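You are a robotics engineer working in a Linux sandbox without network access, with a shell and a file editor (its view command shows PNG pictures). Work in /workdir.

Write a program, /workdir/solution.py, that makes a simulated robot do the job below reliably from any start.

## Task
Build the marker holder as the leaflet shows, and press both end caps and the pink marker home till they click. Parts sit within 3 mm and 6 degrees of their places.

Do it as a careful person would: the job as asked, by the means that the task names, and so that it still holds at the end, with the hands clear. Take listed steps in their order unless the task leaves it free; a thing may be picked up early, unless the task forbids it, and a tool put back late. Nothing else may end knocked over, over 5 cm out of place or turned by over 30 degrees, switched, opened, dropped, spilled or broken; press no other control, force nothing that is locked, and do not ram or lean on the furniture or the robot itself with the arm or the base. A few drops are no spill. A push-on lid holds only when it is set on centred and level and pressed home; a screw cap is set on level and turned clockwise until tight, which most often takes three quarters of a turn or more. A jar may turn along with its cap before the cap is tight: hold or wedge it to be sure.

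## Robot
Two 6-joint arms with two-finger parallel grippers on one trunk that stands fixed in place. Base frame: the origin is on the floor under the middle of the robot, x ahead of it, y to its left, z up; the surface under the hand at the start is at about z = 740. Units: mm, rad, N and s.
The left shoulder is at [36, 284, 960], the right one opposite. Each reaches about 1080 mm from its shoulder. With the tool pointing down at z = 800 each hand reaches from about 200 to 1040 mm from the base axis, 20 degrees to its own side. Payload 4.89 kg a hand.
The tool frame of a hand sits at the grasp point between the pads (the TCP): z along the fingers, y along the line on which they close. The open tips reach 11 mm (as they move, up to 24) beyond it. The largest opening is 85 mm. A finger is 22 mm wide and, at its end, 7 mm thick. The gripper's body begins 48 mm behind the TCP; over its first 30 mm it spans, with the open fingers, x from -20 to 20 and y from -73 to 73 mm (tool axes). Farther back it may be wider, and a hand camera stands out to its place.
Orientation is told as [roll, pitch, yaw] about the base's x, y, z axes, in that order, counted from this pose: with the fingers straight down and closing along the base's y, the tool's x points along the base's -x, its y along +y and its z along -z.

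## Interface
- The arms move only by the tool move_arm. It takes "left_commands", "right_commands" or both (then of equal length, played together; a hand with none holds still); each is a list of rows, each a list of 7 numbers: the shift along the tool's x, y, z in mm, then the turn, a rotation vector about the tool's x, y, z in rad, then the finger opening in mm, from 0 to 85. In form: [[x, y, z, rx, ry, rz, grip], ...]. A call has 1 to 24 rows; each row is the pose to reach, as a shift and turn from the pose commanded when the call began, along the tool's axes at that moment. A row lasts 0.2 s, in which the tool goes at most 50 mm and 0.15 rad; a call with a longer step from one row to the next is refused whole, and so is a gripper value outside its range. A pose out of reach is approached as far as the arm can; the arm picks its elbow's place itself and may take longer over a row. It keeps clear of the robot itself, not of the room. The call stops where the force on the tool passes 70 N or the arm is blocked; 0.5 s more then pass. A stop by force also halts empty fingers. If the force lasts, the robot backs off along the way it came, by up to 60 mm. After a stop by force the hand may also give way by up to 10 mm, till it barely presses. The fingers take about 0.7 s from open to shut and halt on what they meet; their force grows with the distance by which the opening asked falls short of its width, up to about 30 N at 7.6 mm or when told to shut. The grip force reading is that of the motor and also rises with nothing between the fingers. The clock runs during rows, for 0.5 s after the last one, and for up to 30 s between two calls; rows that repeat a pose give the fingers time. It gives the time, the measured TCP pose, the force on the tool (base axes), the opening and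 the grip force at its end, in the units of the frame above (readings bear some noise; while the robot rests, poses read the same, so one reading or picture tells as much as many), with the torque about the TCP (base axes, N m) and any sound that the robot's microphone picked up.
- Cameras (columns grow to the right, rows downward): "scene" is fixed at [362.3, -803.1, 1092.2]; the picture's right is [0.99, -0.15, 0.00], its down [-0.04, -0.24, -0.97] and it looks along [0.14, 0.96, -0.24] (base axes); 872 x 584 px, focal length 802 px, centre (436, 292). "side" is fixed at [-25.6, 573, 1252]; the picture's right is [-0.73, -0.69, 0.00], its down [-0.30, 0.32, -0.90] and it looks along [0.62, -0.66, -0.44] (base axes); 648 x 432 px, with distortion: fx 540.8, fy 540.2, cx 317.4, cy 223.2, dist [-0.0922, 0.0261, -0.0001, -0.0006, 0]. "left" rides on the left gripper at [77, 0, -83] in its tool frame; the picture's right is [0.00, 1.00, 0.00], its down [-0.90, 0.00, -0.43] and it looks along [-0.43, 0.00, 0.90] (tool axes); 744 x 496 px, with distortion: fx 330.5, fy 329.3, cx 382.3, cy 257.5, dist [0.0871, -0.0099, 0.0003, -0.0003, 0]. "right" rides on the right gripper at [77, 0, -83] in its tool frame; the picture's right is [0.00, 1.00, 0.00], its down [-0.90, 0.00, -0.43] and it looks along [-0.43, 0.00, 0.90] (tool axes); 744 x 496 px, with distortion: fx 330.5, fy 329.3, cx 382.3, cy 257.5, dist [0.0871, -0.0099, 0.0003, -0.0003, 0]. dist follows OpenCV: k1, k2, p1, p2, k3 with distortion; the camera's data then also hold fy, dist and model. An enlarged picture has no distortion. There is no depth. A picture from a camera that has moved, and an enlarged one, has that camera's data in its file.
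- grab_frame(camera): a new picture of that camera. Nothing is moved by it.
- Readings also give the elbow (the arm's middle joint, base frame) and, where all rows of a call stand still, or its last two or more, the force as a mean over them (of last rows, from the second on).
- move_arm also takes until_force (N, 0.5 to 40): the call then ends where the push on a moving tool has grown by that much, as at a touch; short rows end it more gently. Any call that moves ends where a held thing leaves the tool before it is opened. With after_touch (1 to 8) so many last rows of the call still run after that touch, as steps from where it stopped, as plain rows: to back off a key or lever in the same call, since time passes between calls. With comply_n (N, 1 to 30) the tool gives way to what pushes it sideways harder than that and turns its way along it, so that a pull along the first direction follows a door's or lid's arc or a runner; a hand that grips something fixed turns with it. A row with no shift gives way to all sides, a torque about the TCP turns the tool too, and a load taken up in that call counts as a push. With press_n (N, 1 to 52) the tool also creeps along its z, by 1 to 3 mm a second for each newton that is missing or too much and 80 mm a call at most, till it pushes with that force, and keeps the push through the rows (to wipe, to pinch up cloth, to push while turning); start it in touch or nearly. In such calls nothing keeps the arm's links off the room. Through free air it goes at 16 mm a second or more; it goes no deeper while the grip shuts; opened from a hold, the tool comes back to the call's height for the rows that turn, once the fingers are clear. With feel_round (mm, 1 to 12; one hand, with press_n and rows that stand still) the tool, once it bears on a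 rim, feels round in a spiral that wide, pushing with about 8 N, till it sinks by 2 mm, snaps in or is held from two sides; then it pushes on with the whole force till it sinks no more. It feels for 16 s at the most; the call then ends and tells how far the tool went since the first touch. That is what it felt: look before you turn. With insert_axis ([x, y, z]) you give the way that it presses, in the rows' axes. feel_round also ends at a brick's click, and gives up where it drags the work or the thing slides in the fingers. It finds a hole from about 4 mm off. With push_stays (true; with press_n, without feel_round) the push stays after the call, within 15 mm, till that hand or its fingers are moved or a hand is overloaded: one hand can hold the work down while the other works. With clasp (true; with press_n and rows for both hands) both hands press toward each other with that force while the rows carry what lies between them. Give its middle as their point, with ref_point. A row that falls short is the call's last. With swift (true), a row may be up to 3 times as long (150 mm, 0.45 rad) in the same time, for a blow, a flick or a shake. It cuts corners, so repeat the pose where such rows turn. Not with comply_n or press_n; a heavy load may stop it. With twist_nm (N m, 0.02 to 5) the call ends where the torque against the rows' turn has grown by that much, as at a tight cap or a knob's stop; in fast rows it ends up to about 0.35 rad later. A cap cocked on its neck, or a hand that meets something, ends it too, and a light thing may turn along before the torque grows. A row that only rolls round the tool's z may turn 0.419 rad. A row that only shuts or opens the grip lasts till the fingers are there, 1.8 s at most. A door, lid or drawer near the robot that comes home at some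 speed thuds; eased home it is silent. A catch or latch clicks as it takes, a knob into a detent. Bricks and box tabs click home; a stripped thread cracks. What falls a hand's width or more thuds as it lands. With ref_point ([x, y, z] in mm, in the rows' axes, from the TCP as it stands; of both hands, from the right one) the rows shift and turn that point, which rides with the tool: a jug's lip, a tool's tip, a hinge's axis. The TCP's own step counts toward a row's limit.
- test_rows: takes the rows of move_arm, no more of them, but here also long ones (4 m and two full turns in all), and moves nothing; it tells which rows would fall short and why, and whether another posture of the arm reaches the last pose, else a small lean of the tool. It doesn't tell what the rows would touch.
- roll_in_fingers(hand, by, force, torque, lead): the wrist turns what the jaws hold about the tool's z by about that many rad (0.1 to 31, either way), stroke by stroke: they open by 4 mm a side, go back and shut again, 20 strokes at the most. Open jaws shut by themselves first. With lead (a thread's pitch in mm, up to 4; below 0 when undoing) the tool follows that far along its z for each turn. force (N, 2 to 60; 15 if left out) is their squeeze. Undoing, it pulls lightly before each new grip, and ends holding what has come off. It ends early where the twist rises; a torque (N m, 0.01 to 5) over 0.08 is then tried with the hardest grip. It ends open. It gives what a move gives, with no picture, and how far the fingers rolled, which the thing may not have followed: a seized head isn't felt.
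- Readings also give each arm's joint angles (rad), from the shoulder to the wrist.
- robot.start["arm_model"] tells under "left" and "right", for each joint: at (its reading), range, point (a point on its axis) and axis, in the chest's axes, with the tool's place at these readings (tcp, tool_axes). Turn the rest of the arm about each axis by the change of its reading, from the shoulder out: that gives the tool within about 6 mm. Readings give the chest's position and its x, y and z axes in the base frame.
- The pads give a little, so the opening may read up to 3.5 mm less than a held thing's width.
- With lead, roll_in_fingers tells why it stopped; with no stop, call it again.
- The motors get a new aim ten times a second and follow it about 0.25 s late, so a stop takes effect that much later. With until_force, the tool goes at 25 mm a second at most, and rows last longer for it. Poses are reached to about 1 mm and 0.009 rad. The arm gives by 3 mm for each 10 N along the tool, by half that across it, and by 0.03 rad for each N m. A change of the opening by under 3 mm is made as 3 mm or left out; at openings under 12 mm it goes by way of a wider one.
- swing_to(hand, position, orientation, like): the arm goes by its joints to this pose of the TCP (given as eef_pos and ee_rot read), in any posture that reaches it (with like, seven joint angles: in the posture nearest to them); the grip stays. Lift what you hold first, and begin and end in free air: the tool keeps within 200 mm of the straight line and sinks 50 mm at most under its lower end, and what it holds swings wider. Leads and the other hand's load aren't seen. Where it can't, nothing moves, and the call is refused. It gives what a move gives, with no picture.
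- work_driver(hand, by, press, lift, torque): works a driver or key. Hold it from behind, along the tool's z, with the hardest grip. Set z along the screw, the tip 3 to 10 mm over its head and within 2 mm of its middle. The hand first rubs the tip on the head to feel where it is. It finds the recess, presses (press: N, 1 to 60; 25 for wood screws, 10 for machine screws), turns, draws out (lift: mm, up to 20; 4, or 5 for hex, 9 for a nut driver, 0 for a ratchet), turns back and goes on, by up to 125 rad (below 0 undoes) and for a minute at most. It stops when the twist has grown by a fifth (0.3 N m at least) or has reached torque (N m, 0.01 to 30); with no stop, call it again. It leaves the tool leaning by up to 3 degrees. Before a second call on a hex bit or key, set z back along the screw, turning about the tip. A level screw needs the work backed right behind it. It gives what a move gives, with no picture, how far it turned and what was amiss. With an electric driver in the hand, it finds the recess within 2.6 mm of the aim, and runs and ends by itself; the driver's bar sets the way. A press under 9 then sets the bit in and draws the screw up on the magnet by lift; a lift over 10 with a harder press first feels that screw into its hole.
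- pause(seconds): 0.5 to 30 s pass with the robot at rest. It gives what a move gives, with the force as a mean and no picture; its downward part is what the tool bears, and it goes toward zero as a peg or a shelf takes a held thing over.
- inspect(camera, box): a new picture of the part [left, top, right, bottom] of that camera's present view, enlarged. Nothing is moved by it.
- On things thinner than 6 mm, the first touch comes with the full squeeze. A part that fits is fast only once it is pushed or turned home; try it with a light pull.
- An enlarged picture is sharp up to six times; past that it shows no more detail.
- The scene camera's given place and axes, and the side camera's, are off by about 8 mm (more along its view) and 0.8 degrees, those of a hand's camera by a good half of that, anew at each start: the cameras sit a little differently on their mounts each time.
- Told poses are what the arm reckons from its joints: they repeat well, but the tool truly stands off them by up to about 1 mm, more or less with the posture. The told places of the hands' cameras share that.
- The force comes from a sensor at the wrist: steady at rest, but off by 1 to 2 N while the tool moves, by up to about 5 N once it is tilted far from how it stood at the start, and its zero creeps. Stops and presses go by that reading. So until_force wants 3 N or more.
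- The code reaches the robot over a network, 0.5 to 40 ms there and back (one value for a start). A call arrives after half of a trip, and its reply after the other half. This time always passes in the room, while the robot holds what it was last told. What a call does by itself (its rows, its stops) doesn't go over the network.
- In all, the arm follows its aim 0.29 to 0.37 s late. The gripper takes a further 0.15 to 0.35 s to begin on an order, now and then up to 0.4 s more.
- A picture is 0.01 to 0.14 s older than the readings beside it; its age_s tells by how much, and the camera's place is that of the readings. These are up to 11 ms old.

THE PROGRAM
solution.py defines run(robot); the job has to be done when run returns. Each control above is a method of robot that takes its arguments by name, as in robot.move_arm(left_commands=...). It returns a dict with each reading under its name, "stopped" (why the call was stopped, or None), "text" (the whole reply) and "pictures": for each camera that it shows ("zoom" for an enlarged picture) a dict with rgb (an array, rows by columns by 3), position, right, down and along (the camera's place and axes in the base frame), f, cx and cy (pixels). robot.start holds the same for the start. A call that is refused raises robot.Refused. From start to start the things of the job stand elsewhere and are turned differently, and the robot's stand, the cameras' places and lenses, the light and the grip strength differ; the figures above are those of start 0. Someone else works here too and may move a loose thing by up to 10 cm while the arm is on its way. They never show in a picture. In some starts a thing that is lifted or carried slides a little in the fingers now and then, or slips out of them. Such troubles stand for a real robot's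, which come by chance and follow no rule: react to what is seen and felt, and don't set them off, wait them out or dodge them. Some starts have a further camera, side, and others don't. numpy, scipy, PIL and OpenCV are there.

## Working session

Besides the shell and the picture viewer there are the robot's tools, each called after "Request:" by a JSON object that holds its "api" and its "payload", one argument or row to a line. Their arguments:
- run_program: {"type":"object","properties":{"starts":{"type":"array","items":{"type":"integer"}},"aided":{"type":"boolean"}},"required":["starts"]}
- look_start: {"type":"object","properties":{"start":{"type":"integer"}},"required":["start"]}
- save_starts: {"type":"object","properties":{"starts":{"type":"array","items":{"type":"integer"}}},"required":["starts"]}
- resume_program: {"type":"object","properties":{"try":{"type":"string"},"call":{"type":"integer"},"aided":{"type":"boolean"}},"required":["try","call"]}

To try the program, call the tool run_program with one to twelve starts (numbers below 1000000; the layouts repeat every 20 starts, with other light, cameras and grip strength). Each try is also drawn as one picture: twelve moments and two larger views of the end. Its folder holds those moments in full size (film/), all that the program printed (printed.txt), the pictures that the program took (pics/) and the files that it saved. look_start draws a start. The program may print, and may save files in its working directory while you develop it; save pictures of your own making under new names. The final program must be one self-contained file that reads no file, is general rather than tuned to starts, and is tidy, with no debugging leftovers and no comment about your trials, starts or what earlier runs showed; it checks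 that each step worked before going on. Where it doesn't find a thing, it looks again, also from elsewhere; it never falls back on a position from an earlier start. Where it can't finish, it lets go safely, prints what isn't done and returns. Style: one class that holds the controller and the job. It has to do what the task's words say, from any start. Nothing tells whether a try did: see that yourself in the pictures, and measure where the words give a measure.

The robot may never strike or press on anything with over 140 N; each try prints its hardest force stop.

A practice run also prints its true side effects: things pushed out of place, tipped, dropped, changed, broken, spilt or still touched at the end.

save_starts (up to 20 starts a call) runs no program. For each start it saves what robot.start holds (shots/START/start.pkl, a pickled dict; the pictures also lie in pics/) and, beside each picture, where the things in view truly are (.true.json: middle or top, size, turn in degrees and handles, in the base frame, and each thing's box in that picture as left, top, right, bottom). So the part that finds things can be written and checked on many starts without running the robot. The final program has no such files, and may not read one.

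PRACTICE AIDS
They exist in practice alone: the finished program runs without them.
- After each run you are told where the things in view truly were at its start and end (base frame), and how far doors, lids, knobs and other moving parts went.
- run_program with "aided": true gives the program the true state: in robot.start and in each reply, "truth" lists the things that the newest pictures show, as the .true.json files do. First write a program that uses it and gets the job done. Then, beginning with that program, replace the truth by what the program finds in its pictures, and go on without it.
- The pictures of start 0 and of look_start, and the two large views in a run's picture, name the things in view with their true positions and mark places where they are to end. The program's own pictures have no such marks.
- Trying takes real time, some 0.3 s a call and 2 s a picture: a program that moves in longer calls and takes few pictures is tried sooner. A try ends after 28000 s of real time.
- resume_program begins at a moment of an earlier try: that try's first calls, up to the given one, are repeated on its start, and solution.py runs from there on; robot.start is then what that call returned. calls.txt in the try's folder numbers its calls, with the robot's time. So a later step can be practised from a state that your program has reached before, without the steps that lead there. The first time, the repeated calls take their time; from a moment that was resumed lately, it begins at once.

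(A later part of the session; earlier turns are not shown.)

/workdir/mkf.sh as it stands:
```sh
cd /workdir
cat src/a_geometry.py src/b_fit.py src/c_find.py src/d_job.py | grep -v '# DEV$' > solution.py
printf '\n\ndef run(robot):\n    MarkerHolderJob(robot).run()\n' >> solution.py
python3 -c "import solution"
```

Request:
{"api": "run_program", "payload": {
  "starts": [404,405,406,407,408,409,410,411,417,403],
  "aided": false
}}

```text
start 404: the program ran to its end; ended at 468 s after 440 calls; force stops 0; side effects: none; picture: runs/034_start404/film.png
truly, at the start (base frame, mm): holder base middle [755.0, 116.0, 806.0], turned -84.0 degrees; coil spring middle [935.0, -99.0, 758.0], turned -85.0 degrees; coil spring middle [818.0, 224.0, 758.0], turned 101.0 degrees; blue carriage middle [755.0, -45.0, 752.0], turned -159.0 degrees; red bridge middle [863.0, -138.0, 745.0], turned -33.0 degrees; end cap middle [921.0, 221.0, 747.0], turned 70.0 degrees; end cap middle [896.0, -225.0, 747.0], turned -62.0 degrees; pink marker middle [868.0, 148.0, 808.0], turned -90.0 degrees; pinion middle [748.0, 510.0, 755.0], turned -90.0 degrees; brown mailer left inner wall middle [744.0, -408.0, 741.0], turned to -0.0 degrees (shut 90.0, open 0.0); brown mailer left wall top middle [744.0, -439.0, 741.0], turned to -0.0 degrees (shut 90.0, open 0.0); scrap tray middle [868.0, 450.0, 754.0], turned -90.0 degrees; brown mailer left outer wall middle [744.0, -470.0, 741.0], turned to -0.0 degrees (shut 90.0, open 0.0); brown mailer left front ear middle [671.0, -482.0, 741.0], turned to -0.0 degrees (shut 90.0, open 0.0); sensor amplifier middle [898.0, -385.0, 748.0], turned -10.0 degrees; brown mailer left back ear middle [817.0, -482.0, 741.0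], turned to 0.0 degrees (shut 90.0, open 0.0)
truly, at the end (base frame, mm): holder base middle [756.0, 116.0, 806.0], turned -84.0 degrees; coil spring middle [753.0, 146.0, 792.0], turned -94.0 degrees; coil spring middle [758.0, 86.0, 792.0], turned 66.0 degrees; blue carriage middle [756.0, 116.0, 822.0], turned 96.0 degrees; red bridge middle [756.0, 116.0, 857.0], turned -84.0 degrees; end cap middle [759.0, 87.0, 870.0], turned 70.0 degrees; end cap middle [753.0, 146.0, 870.0], turned -32.0 degrees; pink marker middle [756.0, 116.0, 874.0], turned -90.0 degrees; brown mailer left front ear middle [671.0, -482.0, 741.0], turned to -0.0 degrees (shut 90.0, open 0.0); brown mailer front wall middle [669.0, -580.0, 741.0], turned to 0.0 degrees (shut 90.0, open 0.0)
truly, parts that move: brown mailer left inner wall turns from 90 (shut) to 0 (open) degrees: -0 at the start, -0 to -0 on the way, -0 at the end; brown mailer left wall top turns from 90 (shut) to 0 (open) degrees: -0 at the start, -0 to -0 on the way, -0 at the end; brown mailer left outer wall turns from 90 (shut) to 0 (open) degrees: -0 at the start, -0 to -0 on the way, -0 at the end; brown mailer left front ear turns from 90 (shut) to 0 (open) degrees: -0 at the start, -0 to -0 on the way, -0 at the end; brown mailer left back ear turns from 90 (shut) to 0 (open) degrees: 0 at the start, 0 to 0 on the way, 0 at the end; brown mailer front wall turns from 90 (shut) to 0 (open) degrees: 0 at the start, 0 to 0 on the way, 0 at the end; brown mailer left lid wing turns from 90 (shut) to 0 (open) degrees: 0 at the start, 0 to 0 on the way, 0 at the end; brown mailer tuck flap turns from 90 (shut) to 0 (open) degrees: -0 at the start, -0 to -0 on the way, -0 at the end
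Setback: the bridge is not where it was
The marker holder is built.

start 405: the program ran to its end; ended at 357 s after 350 calls; force stops 0; side effects: none; picture: runs/034_start405/film.png
truly, at the start (base frame, mm): holder base middle [368.0, -216.0, 806.0], turned 39.0 degrees; coil spring middle [320.0, 180.0, 758.0], turned 171.0 degrees; coil spring middle [475.0, 38.0, 758.0], turned -68.0 degrees; blue carriage middle [471.0, 110.0, 752.0], turned -13.0 degrees; red bridge middle [342.0, 22.0, 745.0], turned 63.0 degrees; end cap middle [351.0, -67.0, 747.0], turned -156.0 degrees; end cap middle [473.0, -260.0, 747.0], turned -21.0 degrees; pink marker middle [408.0, 188.0, 808.0], turned -95.0 degrees; holder leaflet middle [695.0, 99.0, 873.0], turned -93.0 degrees; brown mailer left lid wing middle [493.0, -436.0, 741.0], turned to 0.0 degrees (shut 90.0, open 0.0); sensor amplifier middle [498.0, -335.0, 748.0], turned -10.0 degrees; brown mailer left back ear middle [417.0, -432.0, 741.0], turned to 0.0 degrees (shut 90.0, open 0.0); brown mailer lid middle [493.0, -530.0, 741.0], turned to -0.0 degrees (shut 90.0, open 0.0); brown mailer back wall middle [419.0, -530.0, 741.0], turned to -0.0 degrees (shut 90.0, open 0.0); brown mailer tuck flap middle [564.0, -530.0, 741.0], turned to -0.0 degrees (shut 90.0, open 0.0); brown mailer left outer wall middle [344.0, -420.0, 741.0], turned to -0.0 degrees (shut 90.0, open 0.0)
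truly, at the end (base frame, mm): holder base middle [368.0, -216.0, 806.0], turned 39.0 degrees; coil spring middle [346.0, -235.0, 792.0], turned -179.0 degrees; coil spring middle [392.0, -198.0, 792.0], turned -77.0 degrees; blue carriage middle [369.0, -216.0, 822.0], turned 39.0 degrees; red bridge middle [368.0, -216.0, 857.0], turned 39.0 degrees; end cap middle [345.0, -235.0, 870.0], turned -156.0 degrees; end cap middle [392.0, -197.0, 870.0], turned -36.0 degrees; pink marker middle [369.0, -216.0, 874.0], turned -100.0 degrees; pinion middle [348.0, 560.0, 755.0], turned -90.0 degrees; brown mailer middle [344.0, -530.0, 741.0], turned -90.0 degrees; brown mailer back wall middle [419.0, -530.0, 741.0], turned to -0.0 degrees (shut 90.0, open 0.0); scrap tray middle [468.0, 500.0, 754.0], turned -90.0 degrees; brown mailer left back ear middle [417.0, -432.0, 741.0], turned to 0.0 degrees (shut 90.0, open 0.0); brown mailer left outer wall middle [344.0, -420.0, 741.0], turned to -0.0 degrees (shut 90.0, open 0.0); brown mailer front wall middle [270.0, -530.0, 741.0], turned to 0.0 degrees (shut 90.0, open 0.0); brown mailer lid middle [493.0, -530.0, 741.0], turned to -0.0 degrees (shut 90.0, open 0.0)
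truly, parts that move: brown mailer left lid wing turns from 90 (shut) to 0 (open) degrees: 0 at the start, 0 to 0 on the way, 0 at the end; brown mailer left back ear turns from 90 (shut) to 0 (open) degrees: 0 at the start, 0 to 0 on the way, 0 at the end; brown mailer lid turns from 90 (shut) to 0 (open) degrees: -0 at the start, -0 to -0 on the way, -0 at the end; brown mailer back wall turns from 90 (shut) to 0 (open) degrees: -0 at the start, -0 to -0 on the way, -0 at the end; brown mailer tuck flap turns from 90 (shut) to 0 (open) degrees: -0 at the start, -0 to -0 on the way, -0 at the end; brown mailer left outer wall turns from 90 (shut) to 0 (open) degrees: -0 at the start, -0 to -0 on the way, -0 at the end; brown mailer front wall turns from 90 (shut) to 0 (open) degrees: 0 at the start, 0 to 0 on the way, 0 at the end; brown mailer right back ear turns from 90 (shut) to 0 (open) degrees: 0 at the start, 0 to 0 on the way, 0 at the end
The marker holder is built.

start 406: the program ran to its end; ended at 372 s after 377 calls; force stops 0; side effects: none; picture: runs/034_start406/film.png
truly, at the start (base frame, mm): holder base middle [336.0, -82.0, 806.0], turned 25.0 degrees; coil spring middle [484.0, 21.0, 758.0], turned 95.0 degrees; coil spring middle [538.0, 80.0, 758.0], turned 120.0 degrees; blue carriage middle [312.0, 183.0, 752.0], turned -23.0 degrees; red bridge middle [471.0, -28.0, 745.0], turned -16.0 degrees; end cap middle [572.0, 138.0, 747.0], turned -6.0 degrees; end cap middle [462.0, -176.0, 747.0], turned 1.0 degrees; pink marker middle [413.0, 94.0, 808.0], turned -121.0 degrees; sensor amplifier middle [498.0, -385.0, 748.0], turned -10.0 degrees; brown mailer left lid wing middle [493.0, -486.0, 741.0],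 turned to 0.0 degrees (shut 90.0, open 0.0); holder leaflet middle [722.0, 37.0, 873.0], turned -82.0 degrees; brown mailer left back ear middle [417.0, -482.0, 741.0], turned to 0.0 degrees (shut 90.0, open 0.0); peg board middle [439.0, 136.0, 757.0], turned -121.0 degrees; brown mailer left inner wall middle [344.0, -408.0, 741.0], turned to -0.0 degrees (shut 90.0, open 0.0); mailer leaflet middle [747.0, -580.0, 873.0], turned -90.0 degrees; brown mailer left wall top middle [344.0, -439.0, 741.0], turned to -0.0 degrees (shut 90.0, open 0.0)
truly, at the end (base frame, mm): holder base middle [336.0, -82.0, 806.0], turned 25.0 degrees; coil spring middle [364.0, -69.0, 792.0], turned 101.0 degrees; coil spring middle [309.0, -94.0, 792.0], turned 110.0 degrees; blue carriage middle [336.0, -82.0, 822.0], turned 25.0 degrees; red bridge middle [336.0, -82.0, 857.0], turned 25.0 degrees; end cap middle [309.0, -95.0, 870.0], turned -2.0 degrees; end cap middle [363.0, -69.0, 870.0], turned 0.0 degrees; pink marker middle [336.0, -82.0, 874.0], turned -121.0 degrees; pinion middle [348.0, 510.0, 755.0], turned -90.0 degrees; brown mailer left back ear middle [417.0, -482.0, 741.0], turned to 0.0 degrees (shut 90.0, open 0.0); brown mailer left outer wall middle [344.0, -470.0, 741.0], turned to -0.0 degrees (shut 90.0, open 0.0); brown mailer middle [344.0, -580.0, 741.0], turned -90.0 degrees; brown mailer back wall middle [419.0, -580.0, 741.0], turned to -0.0 degrees (shut 90.0, open 0.0); brown mailer left wall top middle [344.0, -439.0, 741.0], turned to -0.0 degrees (shut 90.0, open 0.0); scrap tray middle [468.0, 450.0, 754.0], turned -90.0 degrees; gripper body middle [437.0, 650.0, 770.0], turned -90.0 degrees
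truly, parts that move: brown mailer left lid wing turns from 90 (shut) to 0 (open) degrees: 0 at the start, 0 to 0 on the way, 0 at the end; brown mailer left back ear turns from 90 (shut) to 0 (open) degrees: 0 at the start, 0 to 0 on the way, 0 at the end; brown mailer left inner wall turns from 90 (shut) to 0 (open) degrees: -0 at the start, -0 to -0 on the way, -0 at the end; brown mailer left wall top turns from 90 (shut) to 0 (open) degrees: -0 at the start, -0 to -0 on the way, -0 at the end; brown mailer left outer wall turns from 90 (shut) to 0 (open) degrees: -0 at the start, -0 to -0 on the way, -0 at the end; brown mailer back wall turns from 90 (shut) to 0 (open) degrees: -0 at the start, -0 to -0 on the way, -0 at the end; brown mailer left front ear turns from 90 (shut) to 0 (open) degrees: -0 at the start, -0 to -0 on the way, -0 at the end; brown mailer lid turns from 90 (shut) to 0 (open) degrees: -0 at the start, -0 to -0 on the way, -0 at the end
Setback: the carriage is not where it was
The marker holder is built.

start 407: the program ran to its end; ended at 341 s after 343 calls; force stops 0; side effects: none; picture: runs/034_start407/film.png
truly, at the start (base frame, mm): holder base middle [431.0, -119.0, 806.0], turned -124.0 degrees; coil spring middle [643.0, 3.0, 758.0], turned -147.0 degrees; coil spring middle [394.0, 227.0, 758.0], turned -36.0 degrees; blue carriage middle [480.0, 20.0, 752.0], turned -24.0 degrees; red bridge middle [476.0, -258.0, 745.0], turned -70.0 degrees; end cap middle [534.0, -91.0, 747.0], turned -56.0 degrees; end cap middle [661.0, -147.0, 747.0], turned 71.0 degrees; pink marker middle [583.0, 135.0, 808.0], turned -116.0 degrees; peg board middle [604.0, 179.0, 757.0], turned -116.0 degrees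; holder leaflet middle [833.0, -4.0, 873.0], turned -96.0 degrees; sensor amplifier middle [598.0, -435.0, 748.0], turned -10.0 degrees; brown mailer left inner wall middle [444.0, -458.0, 741.0], turned to -0.0 degrees (shut 90.0, open 0.0); brown mailer left wall top middle [444.0, -489.0, 741.0], turned to -0.0 degrees (shut 90.0, open 0.0); brown mailer left back ear middle [517.0, -532.0, 741.0], turned to 0.0 degrees (shut 90.0, open 0.0); scrap tray middle [568.0, 400.0, 754.0], turned -90.0 degrees; brown mailer left outer wall middle [444.0, -520.0, 741.0], turned to -0.0 degrees (shut 90.0, open 0.0)
truly, at the end (base frame, mm): holder base middle [431.0, -119.0, 806.0], turned -124.0 degrees; coil spring middle [448.0, -94.0, 792.0], turned -127.0 degrees; coil spring middle [415.0, -144.0, 792.0], turned -22.0 degrees; blue carriage middle [431.0, -119.0, 822.0], turned 56.0 degrees; red bridge middle [431.0, -119.0, 857.0], turned 56.0 degrees; end cap middle [448.0, -94.0, 870.0], turned -34.0 degrees; end cap middle [415.0, -144.0, 870.0], turned 72.0 degrees; pink marker middle [431.0, -119.0, 874.0], turned -116.0 degrees; brown mailer left front ear middle [371.0, -532.0, 741.0], turned to -0.0 degrees (shut 90.0, open 0.0); pinion middle [448.0, 460.0, 755.0], turned -90.0 degrees; brown mailer left outer wall middle [444.0, -520.0, 741.0], turned to -0.0 degrees (shut 90.0, open 0.0); brown mailer left wall top middle [444.0, -489.0, 741.0], turned to -0.0 degrees (shut 90.0, open 0.0); brown mailer left inner wall middle [444.0, -458.0, 741.0], turned to -0.0 degrees (shut 90.0, open 0.0); brown mailer front wall middle [369.0, -630.0, 741.0], turned to 0.0 degrees (shut 90.0, open 0.0); brown mailer middle [444.0, -630.0, 741.0], turned -90.0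 degrees; brown mailer left back ear middle [517.0, -532.0, 741.0], turned to 0.0 degrees (shut 90.0, open 0.0)
truly, parts that move: brown mailer left inner wall turns from 90 (shut) to 0 (open) degrees: -0 at the start, -0 to -0 on the way, -0 at the end; brown mailer left wall top turns from 90 (shut) to 0 (open) degrees: -0 at the start, -0 to -0 on the way, -0 at the end; brown mailer left back ear turns from 90 (shut) to 0 (open) degrees: 0 at the start, 0 to 0 on the way, 0 at the end; brown mailer left outer wall turns from 90 (shut) to 0 (open) degrees: -0 at the start, -0 to -0 on the way, -0 at the end; brown mailer left front ear turns from 90 (shut) to 0 (open) degrees: -0 at the start, -0 to -0 on the way, -0 at the end; brown mailer front wall turns from 90 (shut) to 0 (open) degrees: 0 at the start, 0 to 0 on the way, 0 at the end; brown mailer back wall turns from 90 (shut) to 0 (open) degrees: -0 at the start, -0 to -0 on the way, -0 at the end; brown mailer left lid wing turns from 90 (shut) to 0 (open) degrees: 0 at the start, 0 to 0 on the way, 0 at the end
The marker holder is built.

start 408: the program ran to its end; ended at 387 s after 366 calls; force stops 0; side effects: none; picture: runs/034_start408/film.png
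truly, at the start (base frame, mm): holder base middle [540.0, -129.0, 806.0], turned -72.0 degrees; coil spring middle [489.0, 4.0, 758.0], turned -119.0 degrees; coil spring middle [392.0, 216.0, 758.0], turned -8.0 degrees; blue carriage middle [291.0, 152.0, 752.0], turned 85.0 degrees; red bridge middle [373.0, -79.0, 745.0], turned 52.0 degrees; end cap middle [458.0, -33.0, 747.0], turned 48.0 degrees; end cap middle [367.0, -311.0, 747.0], turned 154.0 degrees; pink marker middle [573.0, 86.0, 808.0], turned -100.0 degrees; sensor amplifier middle [548.0, -435.0, 748.0], turned -10.0 degrees; brown mailer left lid wing middle [543.0, -536.0, 741.0], turned to 0.0 degrees (shut 90.0, open 0.0); peg board middle [582.0, 134.0, 757.0], turned -100.0 degrees; brown mailer left back ear middle [467.0, -532.0, 741.0], turned to 0.0 degrees (shut 90.0, open 0.0); holder leaflet middle [764.0, 37.0, 873.0], turned -99.0 degrees; brown mailer left inner wall middle [394.0, -458.0, 741.0], turned to -0.0 degrees (shut 90.0, open 0.0); brown mailer left wall top middle [394.0, -489.0, 741.0], turned to -0.0 degrees (shut 90.0, open 0.0); brown mailer left outer wall middle [394.0, -520.0, 741.0], turned to -0.0 degrees (shut 90.0, open 0.0)
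truly, at the end (base frame, mm): holder base middle [540.0, -129.0, 806.0], turned -72.0 degrees; coil spring middle [549.0, -158.0, 792.0], turned -140.0 degrees; coil spring middle [530.0, -100.0, 792.0], turned -24.0 degrees; blue carriage middle [540.0, -129.0, 822.0], turned -72.0 degrees; red bridge middle [539.0, -129.0, 857.0], turned -72.0 degrees; end cap middle [549.0, -158.0, 870.0], turned 47.0 degrees; end cap middle [530.0, -101.0, 870.0], turned 154.0 degrees; pink marker middle [540.0, -129.0, 874.0], turned -101.0 degrees; pinion middle [398.0, 460.0, 755.0], turned -90.0 degrees; brown mailer left outer wall middle [394.0, -520.0, 741.0], turned to -0.0 degrees (shut 90.0, open 0.0); brown mailer left wall top middle [394.0, -489.0, 741.0], turned to -0.0 degrees (shut 90.0, open 0.0); brown mailer left front ear middle [321.0, -532.0, 741.0], turned to -0.0 degrees (shut 90.0, open 0.0); brown mailer left inner wall middle [394.0, -458.0, 741.0], turned to -0.0 degrees (shut 90.0, open 0.0); brown mailer left back ear middle [467.0, -532.0, 741.0], turned to 0.0 degrees (shut 90.0, open 0.0); gripper body middle [487.0, 600.0, 770.0], turned -90.0 degrees; brown mailer middle [394.0, -630.0, 741.0], turned -90.0 degrees
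truly, parts that move: brown mailer left lid wing turns from 90 (shut) to 0 (open) degrees: 0 at the start, 0 to 0 on the way, 0 at the end; brown mailer left back ear turns from 90 (shut) to 0 (open) degrees: 0 at the start, 0 to 0 on the way, 0 at the end; brown mailer left inner wall turns from 90 (shut) to 0 (open) degrees: -0 at the start, -0 to -0 on the way, -0 at the end; brown mailer left wall top turns from 90 (shut) to 0 (open) degrees: -0 at the start, -0 to -0 on the way, -0 at the end; brown mailer left outer wall turns from 90 (shut) to 0 (open) degrees: -0 at the start, -0 to -0 on the way, -0 at the end; brown mailer left front ear turns from 90 (shut) to 0 (open) degrees: -0 at the start, -0 to -0 on the way, -0 at the end; brown mailer front wall turns from 90 (shut) to 0 (open) degrees: 0 at the start, 0 to 0 on the way, 0 at the end; brown mailer back wall turns from 90 (shut) to 0 (open) degrees: -0 at the start, -0 to -0 on the way, -0 at the end
The marker holder is built.

start 409: the program ran to its end; ended at 352 s after 334 calls; force stops 0; side effects: none; picture: runs/034_start409/film.png
truly, at the start (base frame, mm): holder base middle [482.0, 90.0, 806.0], turned 95.0 degrees; coil spring middle [365.0, 289.0, 758.0], turned -124.0 degrees; coil spring middle [470.0, 193.0, 758.0], turned -166.0 degrees; blue carriage middle [324.0, 220.0, 752.0], turned 157.0 degrees; red bridge middle [332.0, -168.0, 745.0], turned -119.0 degrees; end cap middle [296.0, 135.0, 747.0], turned -178.0 degrees; end cap middle [258.0, 3.0, 747.0], turned -108.0 degrees; pink marker middle [502.0, 256.0, 808.0], turned -76.0 degrees; holder leaflet middle [717.0, 47.0, 873.0], turned -109.0 degrees; peg board middle [490.0, 303.0, 757.0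], turned -76.0 degrees; sensor amplifier middle [498.0, -285.0, 748.0], turned -10.0 degrees; brown mailer left lid wing middle [493.0, -386.0, 741.0], turned to 0.0 degrees (shut 90.0, open 0.0); mailer leaflet middle [747.0, -480.0, 873.0], turned -90.0 degrees; brown mailer left back ear middle [417.0, -382.0, 741.0], turned to 0.0 degrees (shut 90.0, open 0.0); scrap tray middle [468.0, 550.0, 754.0], turned -90.0 degrees; brown mailer left inner wall middle [344.0, -308.0, 741.0], turned to -0.0 degrees (shut 90.0, open 0.0)
truly, at the end (base frame, mm): holder base middle [517.0, 47.0, 806.0], turned 98.0 degrees; coil spring middle [512.0, 77.0, 792.0], turned -167.0 degrees; coil spring middle [521.0, 17.0, 792.0], turned -134.0 degrees; blue carriage middle [517.0, 47.0, 822.0], turned 98.0 degrees; red bridge middle [516.0, 47.0, 857.0], turned 98.0 degrees; end cap middle [521.0, 17.0, 870.0], turned -178.0 degrees; end cap middle [512.0, 77.0, 870.0], turned -108.0 degrees; pink marker middle [517.0, 47.0, 874.0], turned -76.0 degrees; pinion middle [348.0, 610.0, 755.0], turned -90.0 degrees; brown mailer middle [344.0, -480.0, 741.0], turned -90.0 degrees; scrap tray middle [468.0, 550.0, 754.0], turned -90.0 degrees; brown mailer back wall middle [419.0, -480.0, 741.0], turned to -0.0 degrees (shut 90.0, open 0.0); brown mailer right back ear middle [417.0, -578.0, 741.0], turned to 0.0 degrees (shut 90.0, open 0.0); brown mailer right outer wall middle [344.0, -590.0, 741.0], turned to -0.0 degrees (shut 90.0, open 0.0); brown mailer right wall top middle [344.0, -621.0, 741.0], turned to -0.0 degrees (shut 90.0, open 0.0); brown mailer front wall middle [269.0, -480.0, 741.0], turned to 0.0 degrees (shut 90.0, open 0.0)
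truly, parts that move: brown mailer left lid wing turns from 90 (shut) to 0 (open) degrees: 0 at the start, 0 to 0 on the way, 0 at the end; brown mailer left back ear turns from 90 (shut) to 0 (open) degrees: 0 at the start, 0 to 0 on the way, 0 at the end; brown mailer left inner wall turns from 90 (shut) to 0 (open) degrees: -0 at the start, -0 to -0 on the way, -0 at the end; brown mailer back wall turns from 90 (shut) to 0 (open) degrees: -0 at the start, -0 to -0 on the way, -0 at the end; brown mailer right back ear turns from 90 (shut) to 0 (open) degrees: 0 at the start, 0 to 0 on the way, 0 at the end; brown mailer right outer wall turns from 90 (shut) to 0 (open) degrees: -0 at the start, -0 to -0 on the way, -0 at the end; brown mailer right wall top turns from 90 (shut) to 0 (open) degrees: -0 at the start, -0 to -0 on the way, -0 at the end; brown mailer front wall turns from 90 (shut) to 0 (open) degrees: 0 at the start, 0 to 0 on the way, 0 at the end
Setback: the holder is not where it was
The marker holder is built.

start 410: the program ran to its end; ended at 331 s after 331 calls; force stops 0; side effects: none; picture: runs/034_start410/film.png
truly, at the start (base frame, mm): holder base middle [395.0, -7.0, 806.0], turned -5.0 degrees; coil spring middle [497.0, 147.0, 758.0], turned 104.0 degrees; coil spring middle [482.0, 71.0, 758.0], turned 89.0 degrees; blue carriage middle [573.0, 93.0, 752.0], turned -111.0 degrees; red bridge middle [419.0, -194.0, 745.0], turned 177.0 degrees; end cap middle [528.0, -30.0, 747.0], turned 59.0 degrees; end cap middle [598.0, -161.0, 747.0], turned 65.0 degrees; pink marker middle [515.0, 220.0, 808.0], turned -90.0 degrees; peg board middle [515.0, 269.0, 757.0], turned -90.0 degrees; sensor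 amplifier middle [598.0, -335.0, 748.0], turned -10.0 degrees; holder leaflet middle [819.0, -22.0, 873.0], turned -93.0 degrees; brown mailer left inner wall middle [444.0, -358.0, 741.0], turned to -0.0 degrees (shut 90.0, open 0.0); brown mailer left wall top middle [444.0, -389.0, 741.0], turned to -0.0 degrees (shut 90.0, open 0.0); brown mailer left back ear middle [517.0, -432.0, 741.0], turned to 0.0 degrees (shut 90.0, open 0.0); brown mailer left lid wing middle [593.0, -436.0, 741.0], turned to 0.0 degrees (shut 90.0, open 0.0); brown mailer left outer wall middle [444.0, -420.0, 741.0], turned to -0.0 degrees (shut 90.0, open 0.0)
truly, at the end (base frame, mm): holder base middle [395.0, -7.0, 806.0], turned -5.0 degrees; coil spring middle [365.0, -5.0, 792.0], turned 70.0 degrees; coil spring middle [426.0, -11.0, 792.0], turned 88.0 degrees; blue carriage middle [396.0, -7.0, 822.0], turned 174.0 degrees; red bridge middle [396.0, -7.0, 857.0], turned 174.0 degrees; end cap middle [425.0, -10.0, 870.0], turned 34.0 degrees; end cap middle [365.0, -4.0, 870.0], turned 65.0 degrees; pink marker middle [396.0, -7.0, 874.0], turned -90.0 degrees; brown mailer front wall middle [369.0, -530.0, 741.0], turned to 0.0 degrees (shut 90.0, open 0.0); pinion middle [448.0, 560.0, 755.0], turned -90.0 degrees; brown mailer middle [444.0, -530.0, 741.0], turned -90.0 degrees; brown mailer left front ear middle [371.0, -432.0, 741.0], turned to -0.0 degrees (shut 90.0, open 0.0); brown mailer right front ear middle [371.0, -628.0, 741.0], turned to -0.0 degrees (shut 90.0, open 0.0); brown mailer left outer wall middle [444.0, -420.0, 741.0], turned to -0.0 degrees (shut 90.0, open 0.0); brown mailer right outer wall middle [444.0, -640.0, 741.0], turned to -0.0 degrees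 (shut 90.0, open 0.0); brown mailer back wall middle [519.0, -530.0, 741.0], turned to -0.0 degrees (shut 90.0, open 0.0)
truly, parts that move: brown mailer left inner wall turns from 90 (shut) to 0 (open) degrees: -0 at the start, -0 to -0 on the way, -0 at the end; brown mailer left wall top turns from 90 (shut) to 0 (open) degrees: -0 at the start, -0 to -0 on the way, -0 at the end; brown mailer left back ear turns from 90 (shut) to 0 (open) degrees: 0 at the start, 0 to 0 on the way, 0 at the end; brown mailer left lid wing turns from 90 (shut) to 0 (open) degrees: 0 at the start, 0 to 0 on the way, 0 at the end; brown mailer left outer wall turns from 90 (shut) to 0 (open) degrees: -0 at the start, -0 to -0 on the way, -0 at the end; brown mailer front wall turns from 90 (shut) to 0 (open) degrees: 0 at the start, 0 to 0 on the way, 0 at the end; brown mailer left front ear turns from 90 (shut) to 0 (open) degrees: -0 at the start, -0 to -0 on the way, -0 at the end; brown mailer right front ear turns from 90 (shut) to 0 (open) degrees: -0 at the start, -0 to -0 on the way, -0 at the end
The marker holder is built.

start 411: the program ran to its end; ended at 347 s after 341 calls; force stops 0; side effects: none; picture: runs/034_start411/film.png
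truly, at the start (base frame, mm): holder base middle [310.0, 30.0, 806.0], turned 128.0 degrees; coil spring middle [282.0, 138.0, 758.0], turned -10.0 degrees; coil spring middle [296.0, 185.0, 758.0], turned -88.0 degrees; blue carriage middle [625.0, 270.0, 752.0], turned -29.0 degrees; red bridge middle [446.0, -164.0, 745.0], turned -53.0 degrees; end cap middle [490.0, -50.0, 747.0], turned 92.0 degrees; end cap middle [355.0, -151.0, 747.0], turned 15.0 degrees; pink marker middle [471.0, 155.0, 808.0], turned -84.0 degrees; peg board middle [466.0, 204.0, 757.0], turned -84.0 degrees; holder leaflet middle [726.0, -28.0, 873.0], turned -81.0 degrees; sensor amplifier middle [498.0, -385.0, 748.0], turned -10.0 degrees; scrap tray middle [468.0, 450.0, 754.0], turned -90.0 degrees; mailer leaflet middle [747.0, -580.0, 873.0], turned -90.0 degrees; brown mailer left lid wing middle [493.0, -486.0, 741.0], turned to 0.0 degrees (shut 90.0, open 0.0); brown mailer left back ear middle [417.0, -482.0, 741.0], turned to 0.0 degrees (shut 90.0, open 0.0); brown mailer tuck flap middle [564.0, -580.0, 741.0], turned to -0.0 degrees (shut 90.0, open 0.0)
truly, at the end (base frame, mm): holder base middle [310.0, 30.0, 806.0], turned 128.0 degrees; coil spring middle [328.0, 6.0, 792.0], turned -73.0 degrees; coil spring middle [292.0, 53.0, 792.0], turned -100.0 degrees; blue carriage middle [310.0, 30.0, 822.0], turned -52.0 degrees; red bridge middle [310.0, 30.0, 857.0], turned -52.0 degrees; end cap middle [291.0, 53.0, 870.0], turned 92.0 degrees; end cap middle [328.0, 6.0, 870.0], turned 13.0 degrees; pink marker middle [310.0, 30.0, 874.0], turned -84.0 degrees; pinion middle [348.0, 510.0, 755.0], turned -90.0 degrees; brown mailer left back ear middle [417.0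, -482.0, 741.0], turned to 0.0 degrees (shut 90.0, open 0.0); brown mailer left outer wall middle [344.0, -470.0, 741.0], turned to -0.0 degrees (shut 90.0, open 0.0); brown mailer middle [344.0, -580.0, 741.0], turned -90.0 degrees; brown mailer back wall middle [419.0, -580.0, 741.0], turned to -0.0 degrees (shut 90.0, open 0.0); brown mailer left wall top middle [344.0, -439.0, 741.0], turned to -0.0 degrees (shut 90.0, open 0.0); scrap tray middle [468.0, 450.0, 754.0], turned -90.0 degrees; gripper body middle [437.0, 650.0, 770.0], turned -90.0 degrees
truly, parts that move: brown mailer left lid wing turns from 90 (shut) to 0 (open) degrees: 0 at the start, 0 to 0 on the way, 0 at the end; brown mailer left back ear turns from 90 (shut) to 0 (open) degrees: 0 at the start, 0 to 0 on the way, 0 at the end; brown mailer tuck flap turns from 90 (shut) to 0 (open) degrees: -0 at the start, -0 to -0 on the way, -0 at the end; brown mailer left outer wall turns from 90 (shut) to 0 (open) degrees: -0 at the start, -0 to -0 on the way, -0 at the end; brown mailer back wall turns from 90 (shut) to 0 (open) degrees: -0 at the start, -0 to -0 on the way, -0 at the end; brown mailer left wall top turns from 90 (shut) to 0 (open) degrees: -0 at the start, -0 to -0 on the way, -0 at the end; brown mailer left front ear turns from 90 (shut) to 0 (open) degrees: -0 at the start, -0 to -0 on the way, -0 at the end; brown mailer left inner wall turns from 90 (shut) to 0 (open) degrees: -0 at the start, -0 to -0 on the way, -0 at the end
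The marker holder is built.

start 417: the program ran to its end; ended at 388 s after 391 calls; force stops 0; side effects: none; picture: runs/034_start417/film.png
truly, at the start (base frame, mm): holder base middle [805.0, 5.0, 806.0], turned -96.0 degrees; coil spring middle [733.0, 126.0, 758.0], turned 86.0 degrees; coil spring middle [892.0, 145.0, 758.0], turned -99.0 degrees; blue carriage middle [645.0, 153.0, 752.0], turned 71.0 degrees; red bridge middle [737.0, -177.0, 745.0], turned -82.0 degrees; end cap middle [785.0, 112.0, 747.0], turned 98.0 degrees; end cap middle [674.0, -169.0, 747.0], turned 27.0 degrees; pink marker middle [837.0, 232.0, 808.0], turned -112.0 degrees; brown mailer left inner wall middle [694.0, -358.0, 741.0], turned to -0.0 degrees (shut 90.0, open 0.0); brown mailer left wall top middle [694.0, -388.0, 741.0], turned to -0.0 degrees (shut 90.0, open 0.0); brown mailer left outer wall middle [694.0, -420.0, 741.0], turned to -0.0 degrees (shut 90.0, open 0.0); brown mailer left front ear middle [621.0, -432.0, 741.0], turned to -0.0 degrees (shut 90.0, open 0.0); peg board middle [855.0, 277.0, 757.0], turned -112.0 degrees; brown mailer left back ear middle [767.0, -431.0, 741.0], turned to 0.0 degrees (shut 90.0, open 0.0); sensor amplifier middle [848.0, -335.0, 748.0], turned -10.0 degrees; scrap tray middle [818.0, 500.0, 754.0], turned -90.0 degrees
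truly, at the end (base frame, mm): holder base middle [805.0, 5.0, 806.0], turned -96.0 degrees; coil spring middle [808.0, 34.0, 792.0], turned 36.0 degrees; coil spring middle [801.0, -25.0, 792.0], turned -152.0 degrees; blue carriage middle [805.0, 5.0, 822.0], turned 84.0 degrees; red bridge middle [805.0, 5.0, 857.0], turned -96.0 degrees; end cap middle [808.0, 35.0, 870.0], turned 110.0 degrees; end cap middle [802.0, -25.0, 870.0], turned 27.0 degrees; pink marker middle [805.0, 5.0, 874.0], turned -112.0 degrees; brown mailer front wall middle [620.0, -530.0, 741.0], turned to 0.0 degrees (shut 90.0, open 0.0); brown mailer left front ear middle [621.0, -432.0, 741.0], turned to -0.0 degrees (shut 90.0, open 0.0); brown mailer right front ear middle [621.0, -628.0, 741.0], turned to -0.0 degrees (shut 90.0, open 0.0)
truly, parts that move: brown mailer left inner wall turns from 90 (shut) to 0 (open) degrees: -0 at the start, -0 to -0 on the way, -0 at the end; brown mailer left wall top turns from 90 (shut) to 0 (open) degrees: -0 at the start, -0 to -0 on the way, -0 at the end; brown mailer left outer wall turns from 90 (shut) to 0 (open) degrees: -0 at the start, -0 to -0 on the way, -0 at the end; brown mailer left front ear turns from 90 (shut) to 0 (open) degrees: -0 at the start, -0 to -0 on the way, -0 at the end; brown mailer left back ear turns from 90 (shut) to 0 (open) degrees: 0 at the start, 0 to 0 on the way, 0 at the end; brown mailer front wall turns from 90 (shut) to 0 (open) degrees: 0 at the start, 0 to 0 on the way, 0 at the end; brown mailer right front ear turns from 90 (shut) to 0 (open) degrees: -0 at the start, -0 to -0 on the way, -0 at the end; brown mailer left lid wing turns from 90 (shut) to 0 (open) degrees: 0 at the start, 0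 to 0 on the way, 0 at the end
The marker holder is built.

start 403: the program ran to its end; ended at 361 s after 381 calls; force stops 0; side effects: none; picture: runs/034_start403/film.png
truly, at the start (base frame, mm): holder base middle [590.0, -213.0, 806.0], turned 39.0 degrees; coil spring middle [635.0, 10.0, 758.0], turned -147.0 degrees; coil spring middle [759.0, 169.0, 767.0], turned -126.0 degrees; blue carriage middle [621.0, 207.0, 752.0], turned 141.0 degrees; red bridge middle [645.0, -43.0, 745.0], turned 169.0 degrees; end cap middle [737.0, -113.0, 747.0], turned -59.0 degrees; end cap middle [722.0, -156.0, 747.0], turned 130.0 degrees; pink marker middle [714.0, 69.0, 808.0], turned -109.0 degrees; sensor amplifier middle [698.0, -385.0, 748.0], turned -10.0 degrees; brown mailer left back ear middle [617.0, -482.0, 741.0], turned to 0.0 degrees (shut 90.0, open 0.0); brown mailer left lid wing middle [693.0, -486.0, 741.0], turned to 0.0 degrees (shut 90.0, open 0.0); brown mailer left inner wall middle [544.0, -408.0, 741.0], turned to -0.0 degrees (shut 90.0, open 0.0); brown mailer left wall top middle [544.0, -439.0, 741.0], turned to -0.0 degrees (shut 90.0, open 0.0); brown mailer left outer wall middle [544.0, -470.0, 741.0], turned to -0.0 degrees (shut 90.0, open 0.0); brown mailer lid middle [693.0, -580.0, 741.0], turned to -0.0 degrees (shut 90.0, open 0.0); brown mailer back wall middle [619.0, -580.0, 741.0], turned to -0.0 degrees (shut 90.0, open 0.0)
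truly, at the end (base frame, mm): holder base middle [590.0, -213.0, 806.0], turned 39.0 degrees; coil spring middle [614.0, -195.0, 792.0], turned -141.0 degrees; coil spring middle [568.0, -232.0, 792.0], turned -145.0 degrees; blue carriage middle [591.0, -213.0, 822.0], turned -141.0 degrees; red bridge middle [591.0, -213.0, 857.0], turned -141.0 degrees; end cap middle [567.0, -232.0, 870.0], turned -59.0 degrees; end cap middle [614.0, -194.0, 870.0], turned 85.0 degrees; pink marker middle [591.0, -213.0, 874.0], turned -109.0 degrees; brown mailer left front ear middle [471.0, -482.0, 741.0], turned to -0.0 degrees (shut 90.0, open 0.0); brown mailer front wall middle [469.0, -580.0, 741.0], turned to 0.0 degrees (shut 90.0, open 0.0); pinion middle [548.0, 510.0, 755.0], turned -90.0 degrees; brown mailer left outer wall middle [544.0, -470.0, 741.0], turned to -0.0 degrees (shut 90.0, open 0.0); brown mailer middle [544.0, -580.0, 741.0], turned -90.0 degrees; brown mailer right front ear middle [471.0, -678.0, 741.0], turned to -0.0 degrees (shut 90.0, open 0.0); brown mailer left wall top middle [544.0, -439.0, 741.0], turned to -0.0 degrees (shut 90.0, open 0.0); brown mailer left inner wall middle [544.0, -408.0, 741.0], turned to -0.0 degrees (shut 90.0, open 0.0)
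truly, parts that move: brown mailer left back ear turns from 90 (shut) to 0 (open) degrees: 0 at the start, 0 to 0 on the way, 0 at the end; brown mailer left lid wing turns from 90 (shut) to 0 (open) degrees: 0 at the start, 0 to 0 on the way, 0 at the end; brown mailer left inner wall turns from 90 (shut) to 0 (open) degrees: -0 at the start, -0 to -0 on the way, -0 at the end; brown mailer left wall top turns from 90 (shut) to 0 (open) degrees: -0 at the start, -0 to -0 on the way, -0 at the end; brown mailer left outer wall turns from 90 (shut) to 0 (open) degrees: -0 at the start, -0 to -0 on the way, -0 at the end; brown mailer lid turns from 90 (shut) to 0 (open) degrees: -0 at the start, -0 to -0 on the way, -0 at the end; brown mailer back wall turns from 90 (shut) to 0 (open) degrees: -0 at the start, -0 to -0 on the way, -0 at the end; brown mailer left front ear turns from 90 (shut) to 0 (open) degrees: -0 at the start, -0 to -0 on the way, -0 at the end
The marker holder is built.
```

```bash
cd /workdir; sh mkf.sh && python3 lint.py; awk 'length>120{print FILENAME": "FNR": "length}' solution.py; grep -n -i "DEV\b\|note(\|truth\|open(\|pickle\|trial\|start [0-9]" solution.py; python3 - <<'EOF'
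import re
s=open('/workdir/solution.py').read()
print('triple blanks',len(re.findall(r'\n\n\n\n',s)), 'trailing ws',len(re.findall(r' +\n',s)))
for m in re.finditer(r'\n(def |class |# ----)',s):
    before=s[m.start()-2:m.start()]
    if before!='\n\n' and not s[:m.start()].rstrip('\n').split('\n')[-1].startswith('#'): print('spacing', s[m.start()+1:m.start()+40].split('\n')[0])
EOF
tail -32 solution.py; md5sum solution.py; cp solution.py final_candidate1.py
```

```text
unused top: ['run']
unused in bridge_shape {'eye'}
unused methods ['__init__']
unused attrs set()
triple blanks 0 trailing ws 0
    def withdraw(self, anywhere):
        """Sets down what is still held, on a free spot or else right below, and takes the hand away from the work."""
        if self.held is not None and anywhere:
            self.raise_by(TABLE + TIP - self.tool()[2, 3], step=3, rest=0, until_force=5)
            self.held = None
            self.grip(self.width() + 12)
            self.raise_by(120, step=15)
        elif self.held is not None:
            self.put_down(leaning(self.tool()))
        self.opening[self.hand] = FULLY_OPEN
        self.park()
        return True

    def run(self):
        """Fits the parts in the leaflet's order, each only after the one before is in place, and reports."""
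        faults = []
        if any(self.attempt(self.survey) for _ in range(3)):
            for kind, x in STEPS:
                self.brought = False
                if not any(self.attempt(self.advance, kind, x) for _ in range(36)):
                    break
                self.done.append((kind, x))
                if not any(self.attempt(self.clicked, kind, x) for _ in range(3)):
                    faults.append('%s not heard to click' % kind)
        faults += ['%s not fitted' % kind for kind, _ in STEPS[len(self.done):]]
        if not any(self.attempt(self.withdraw, anywhere) for anywhere in (False, False, True, True)):
            faults.append('hand not taken away')
        print('Not done: ' + ', '.join(faults) if faults else 'The marker holder is built.')


def run(robot):
    MarkerHolderJob(robot).run()
8be765c5bd8146eff12bff6cabb3199f  solution.py
```

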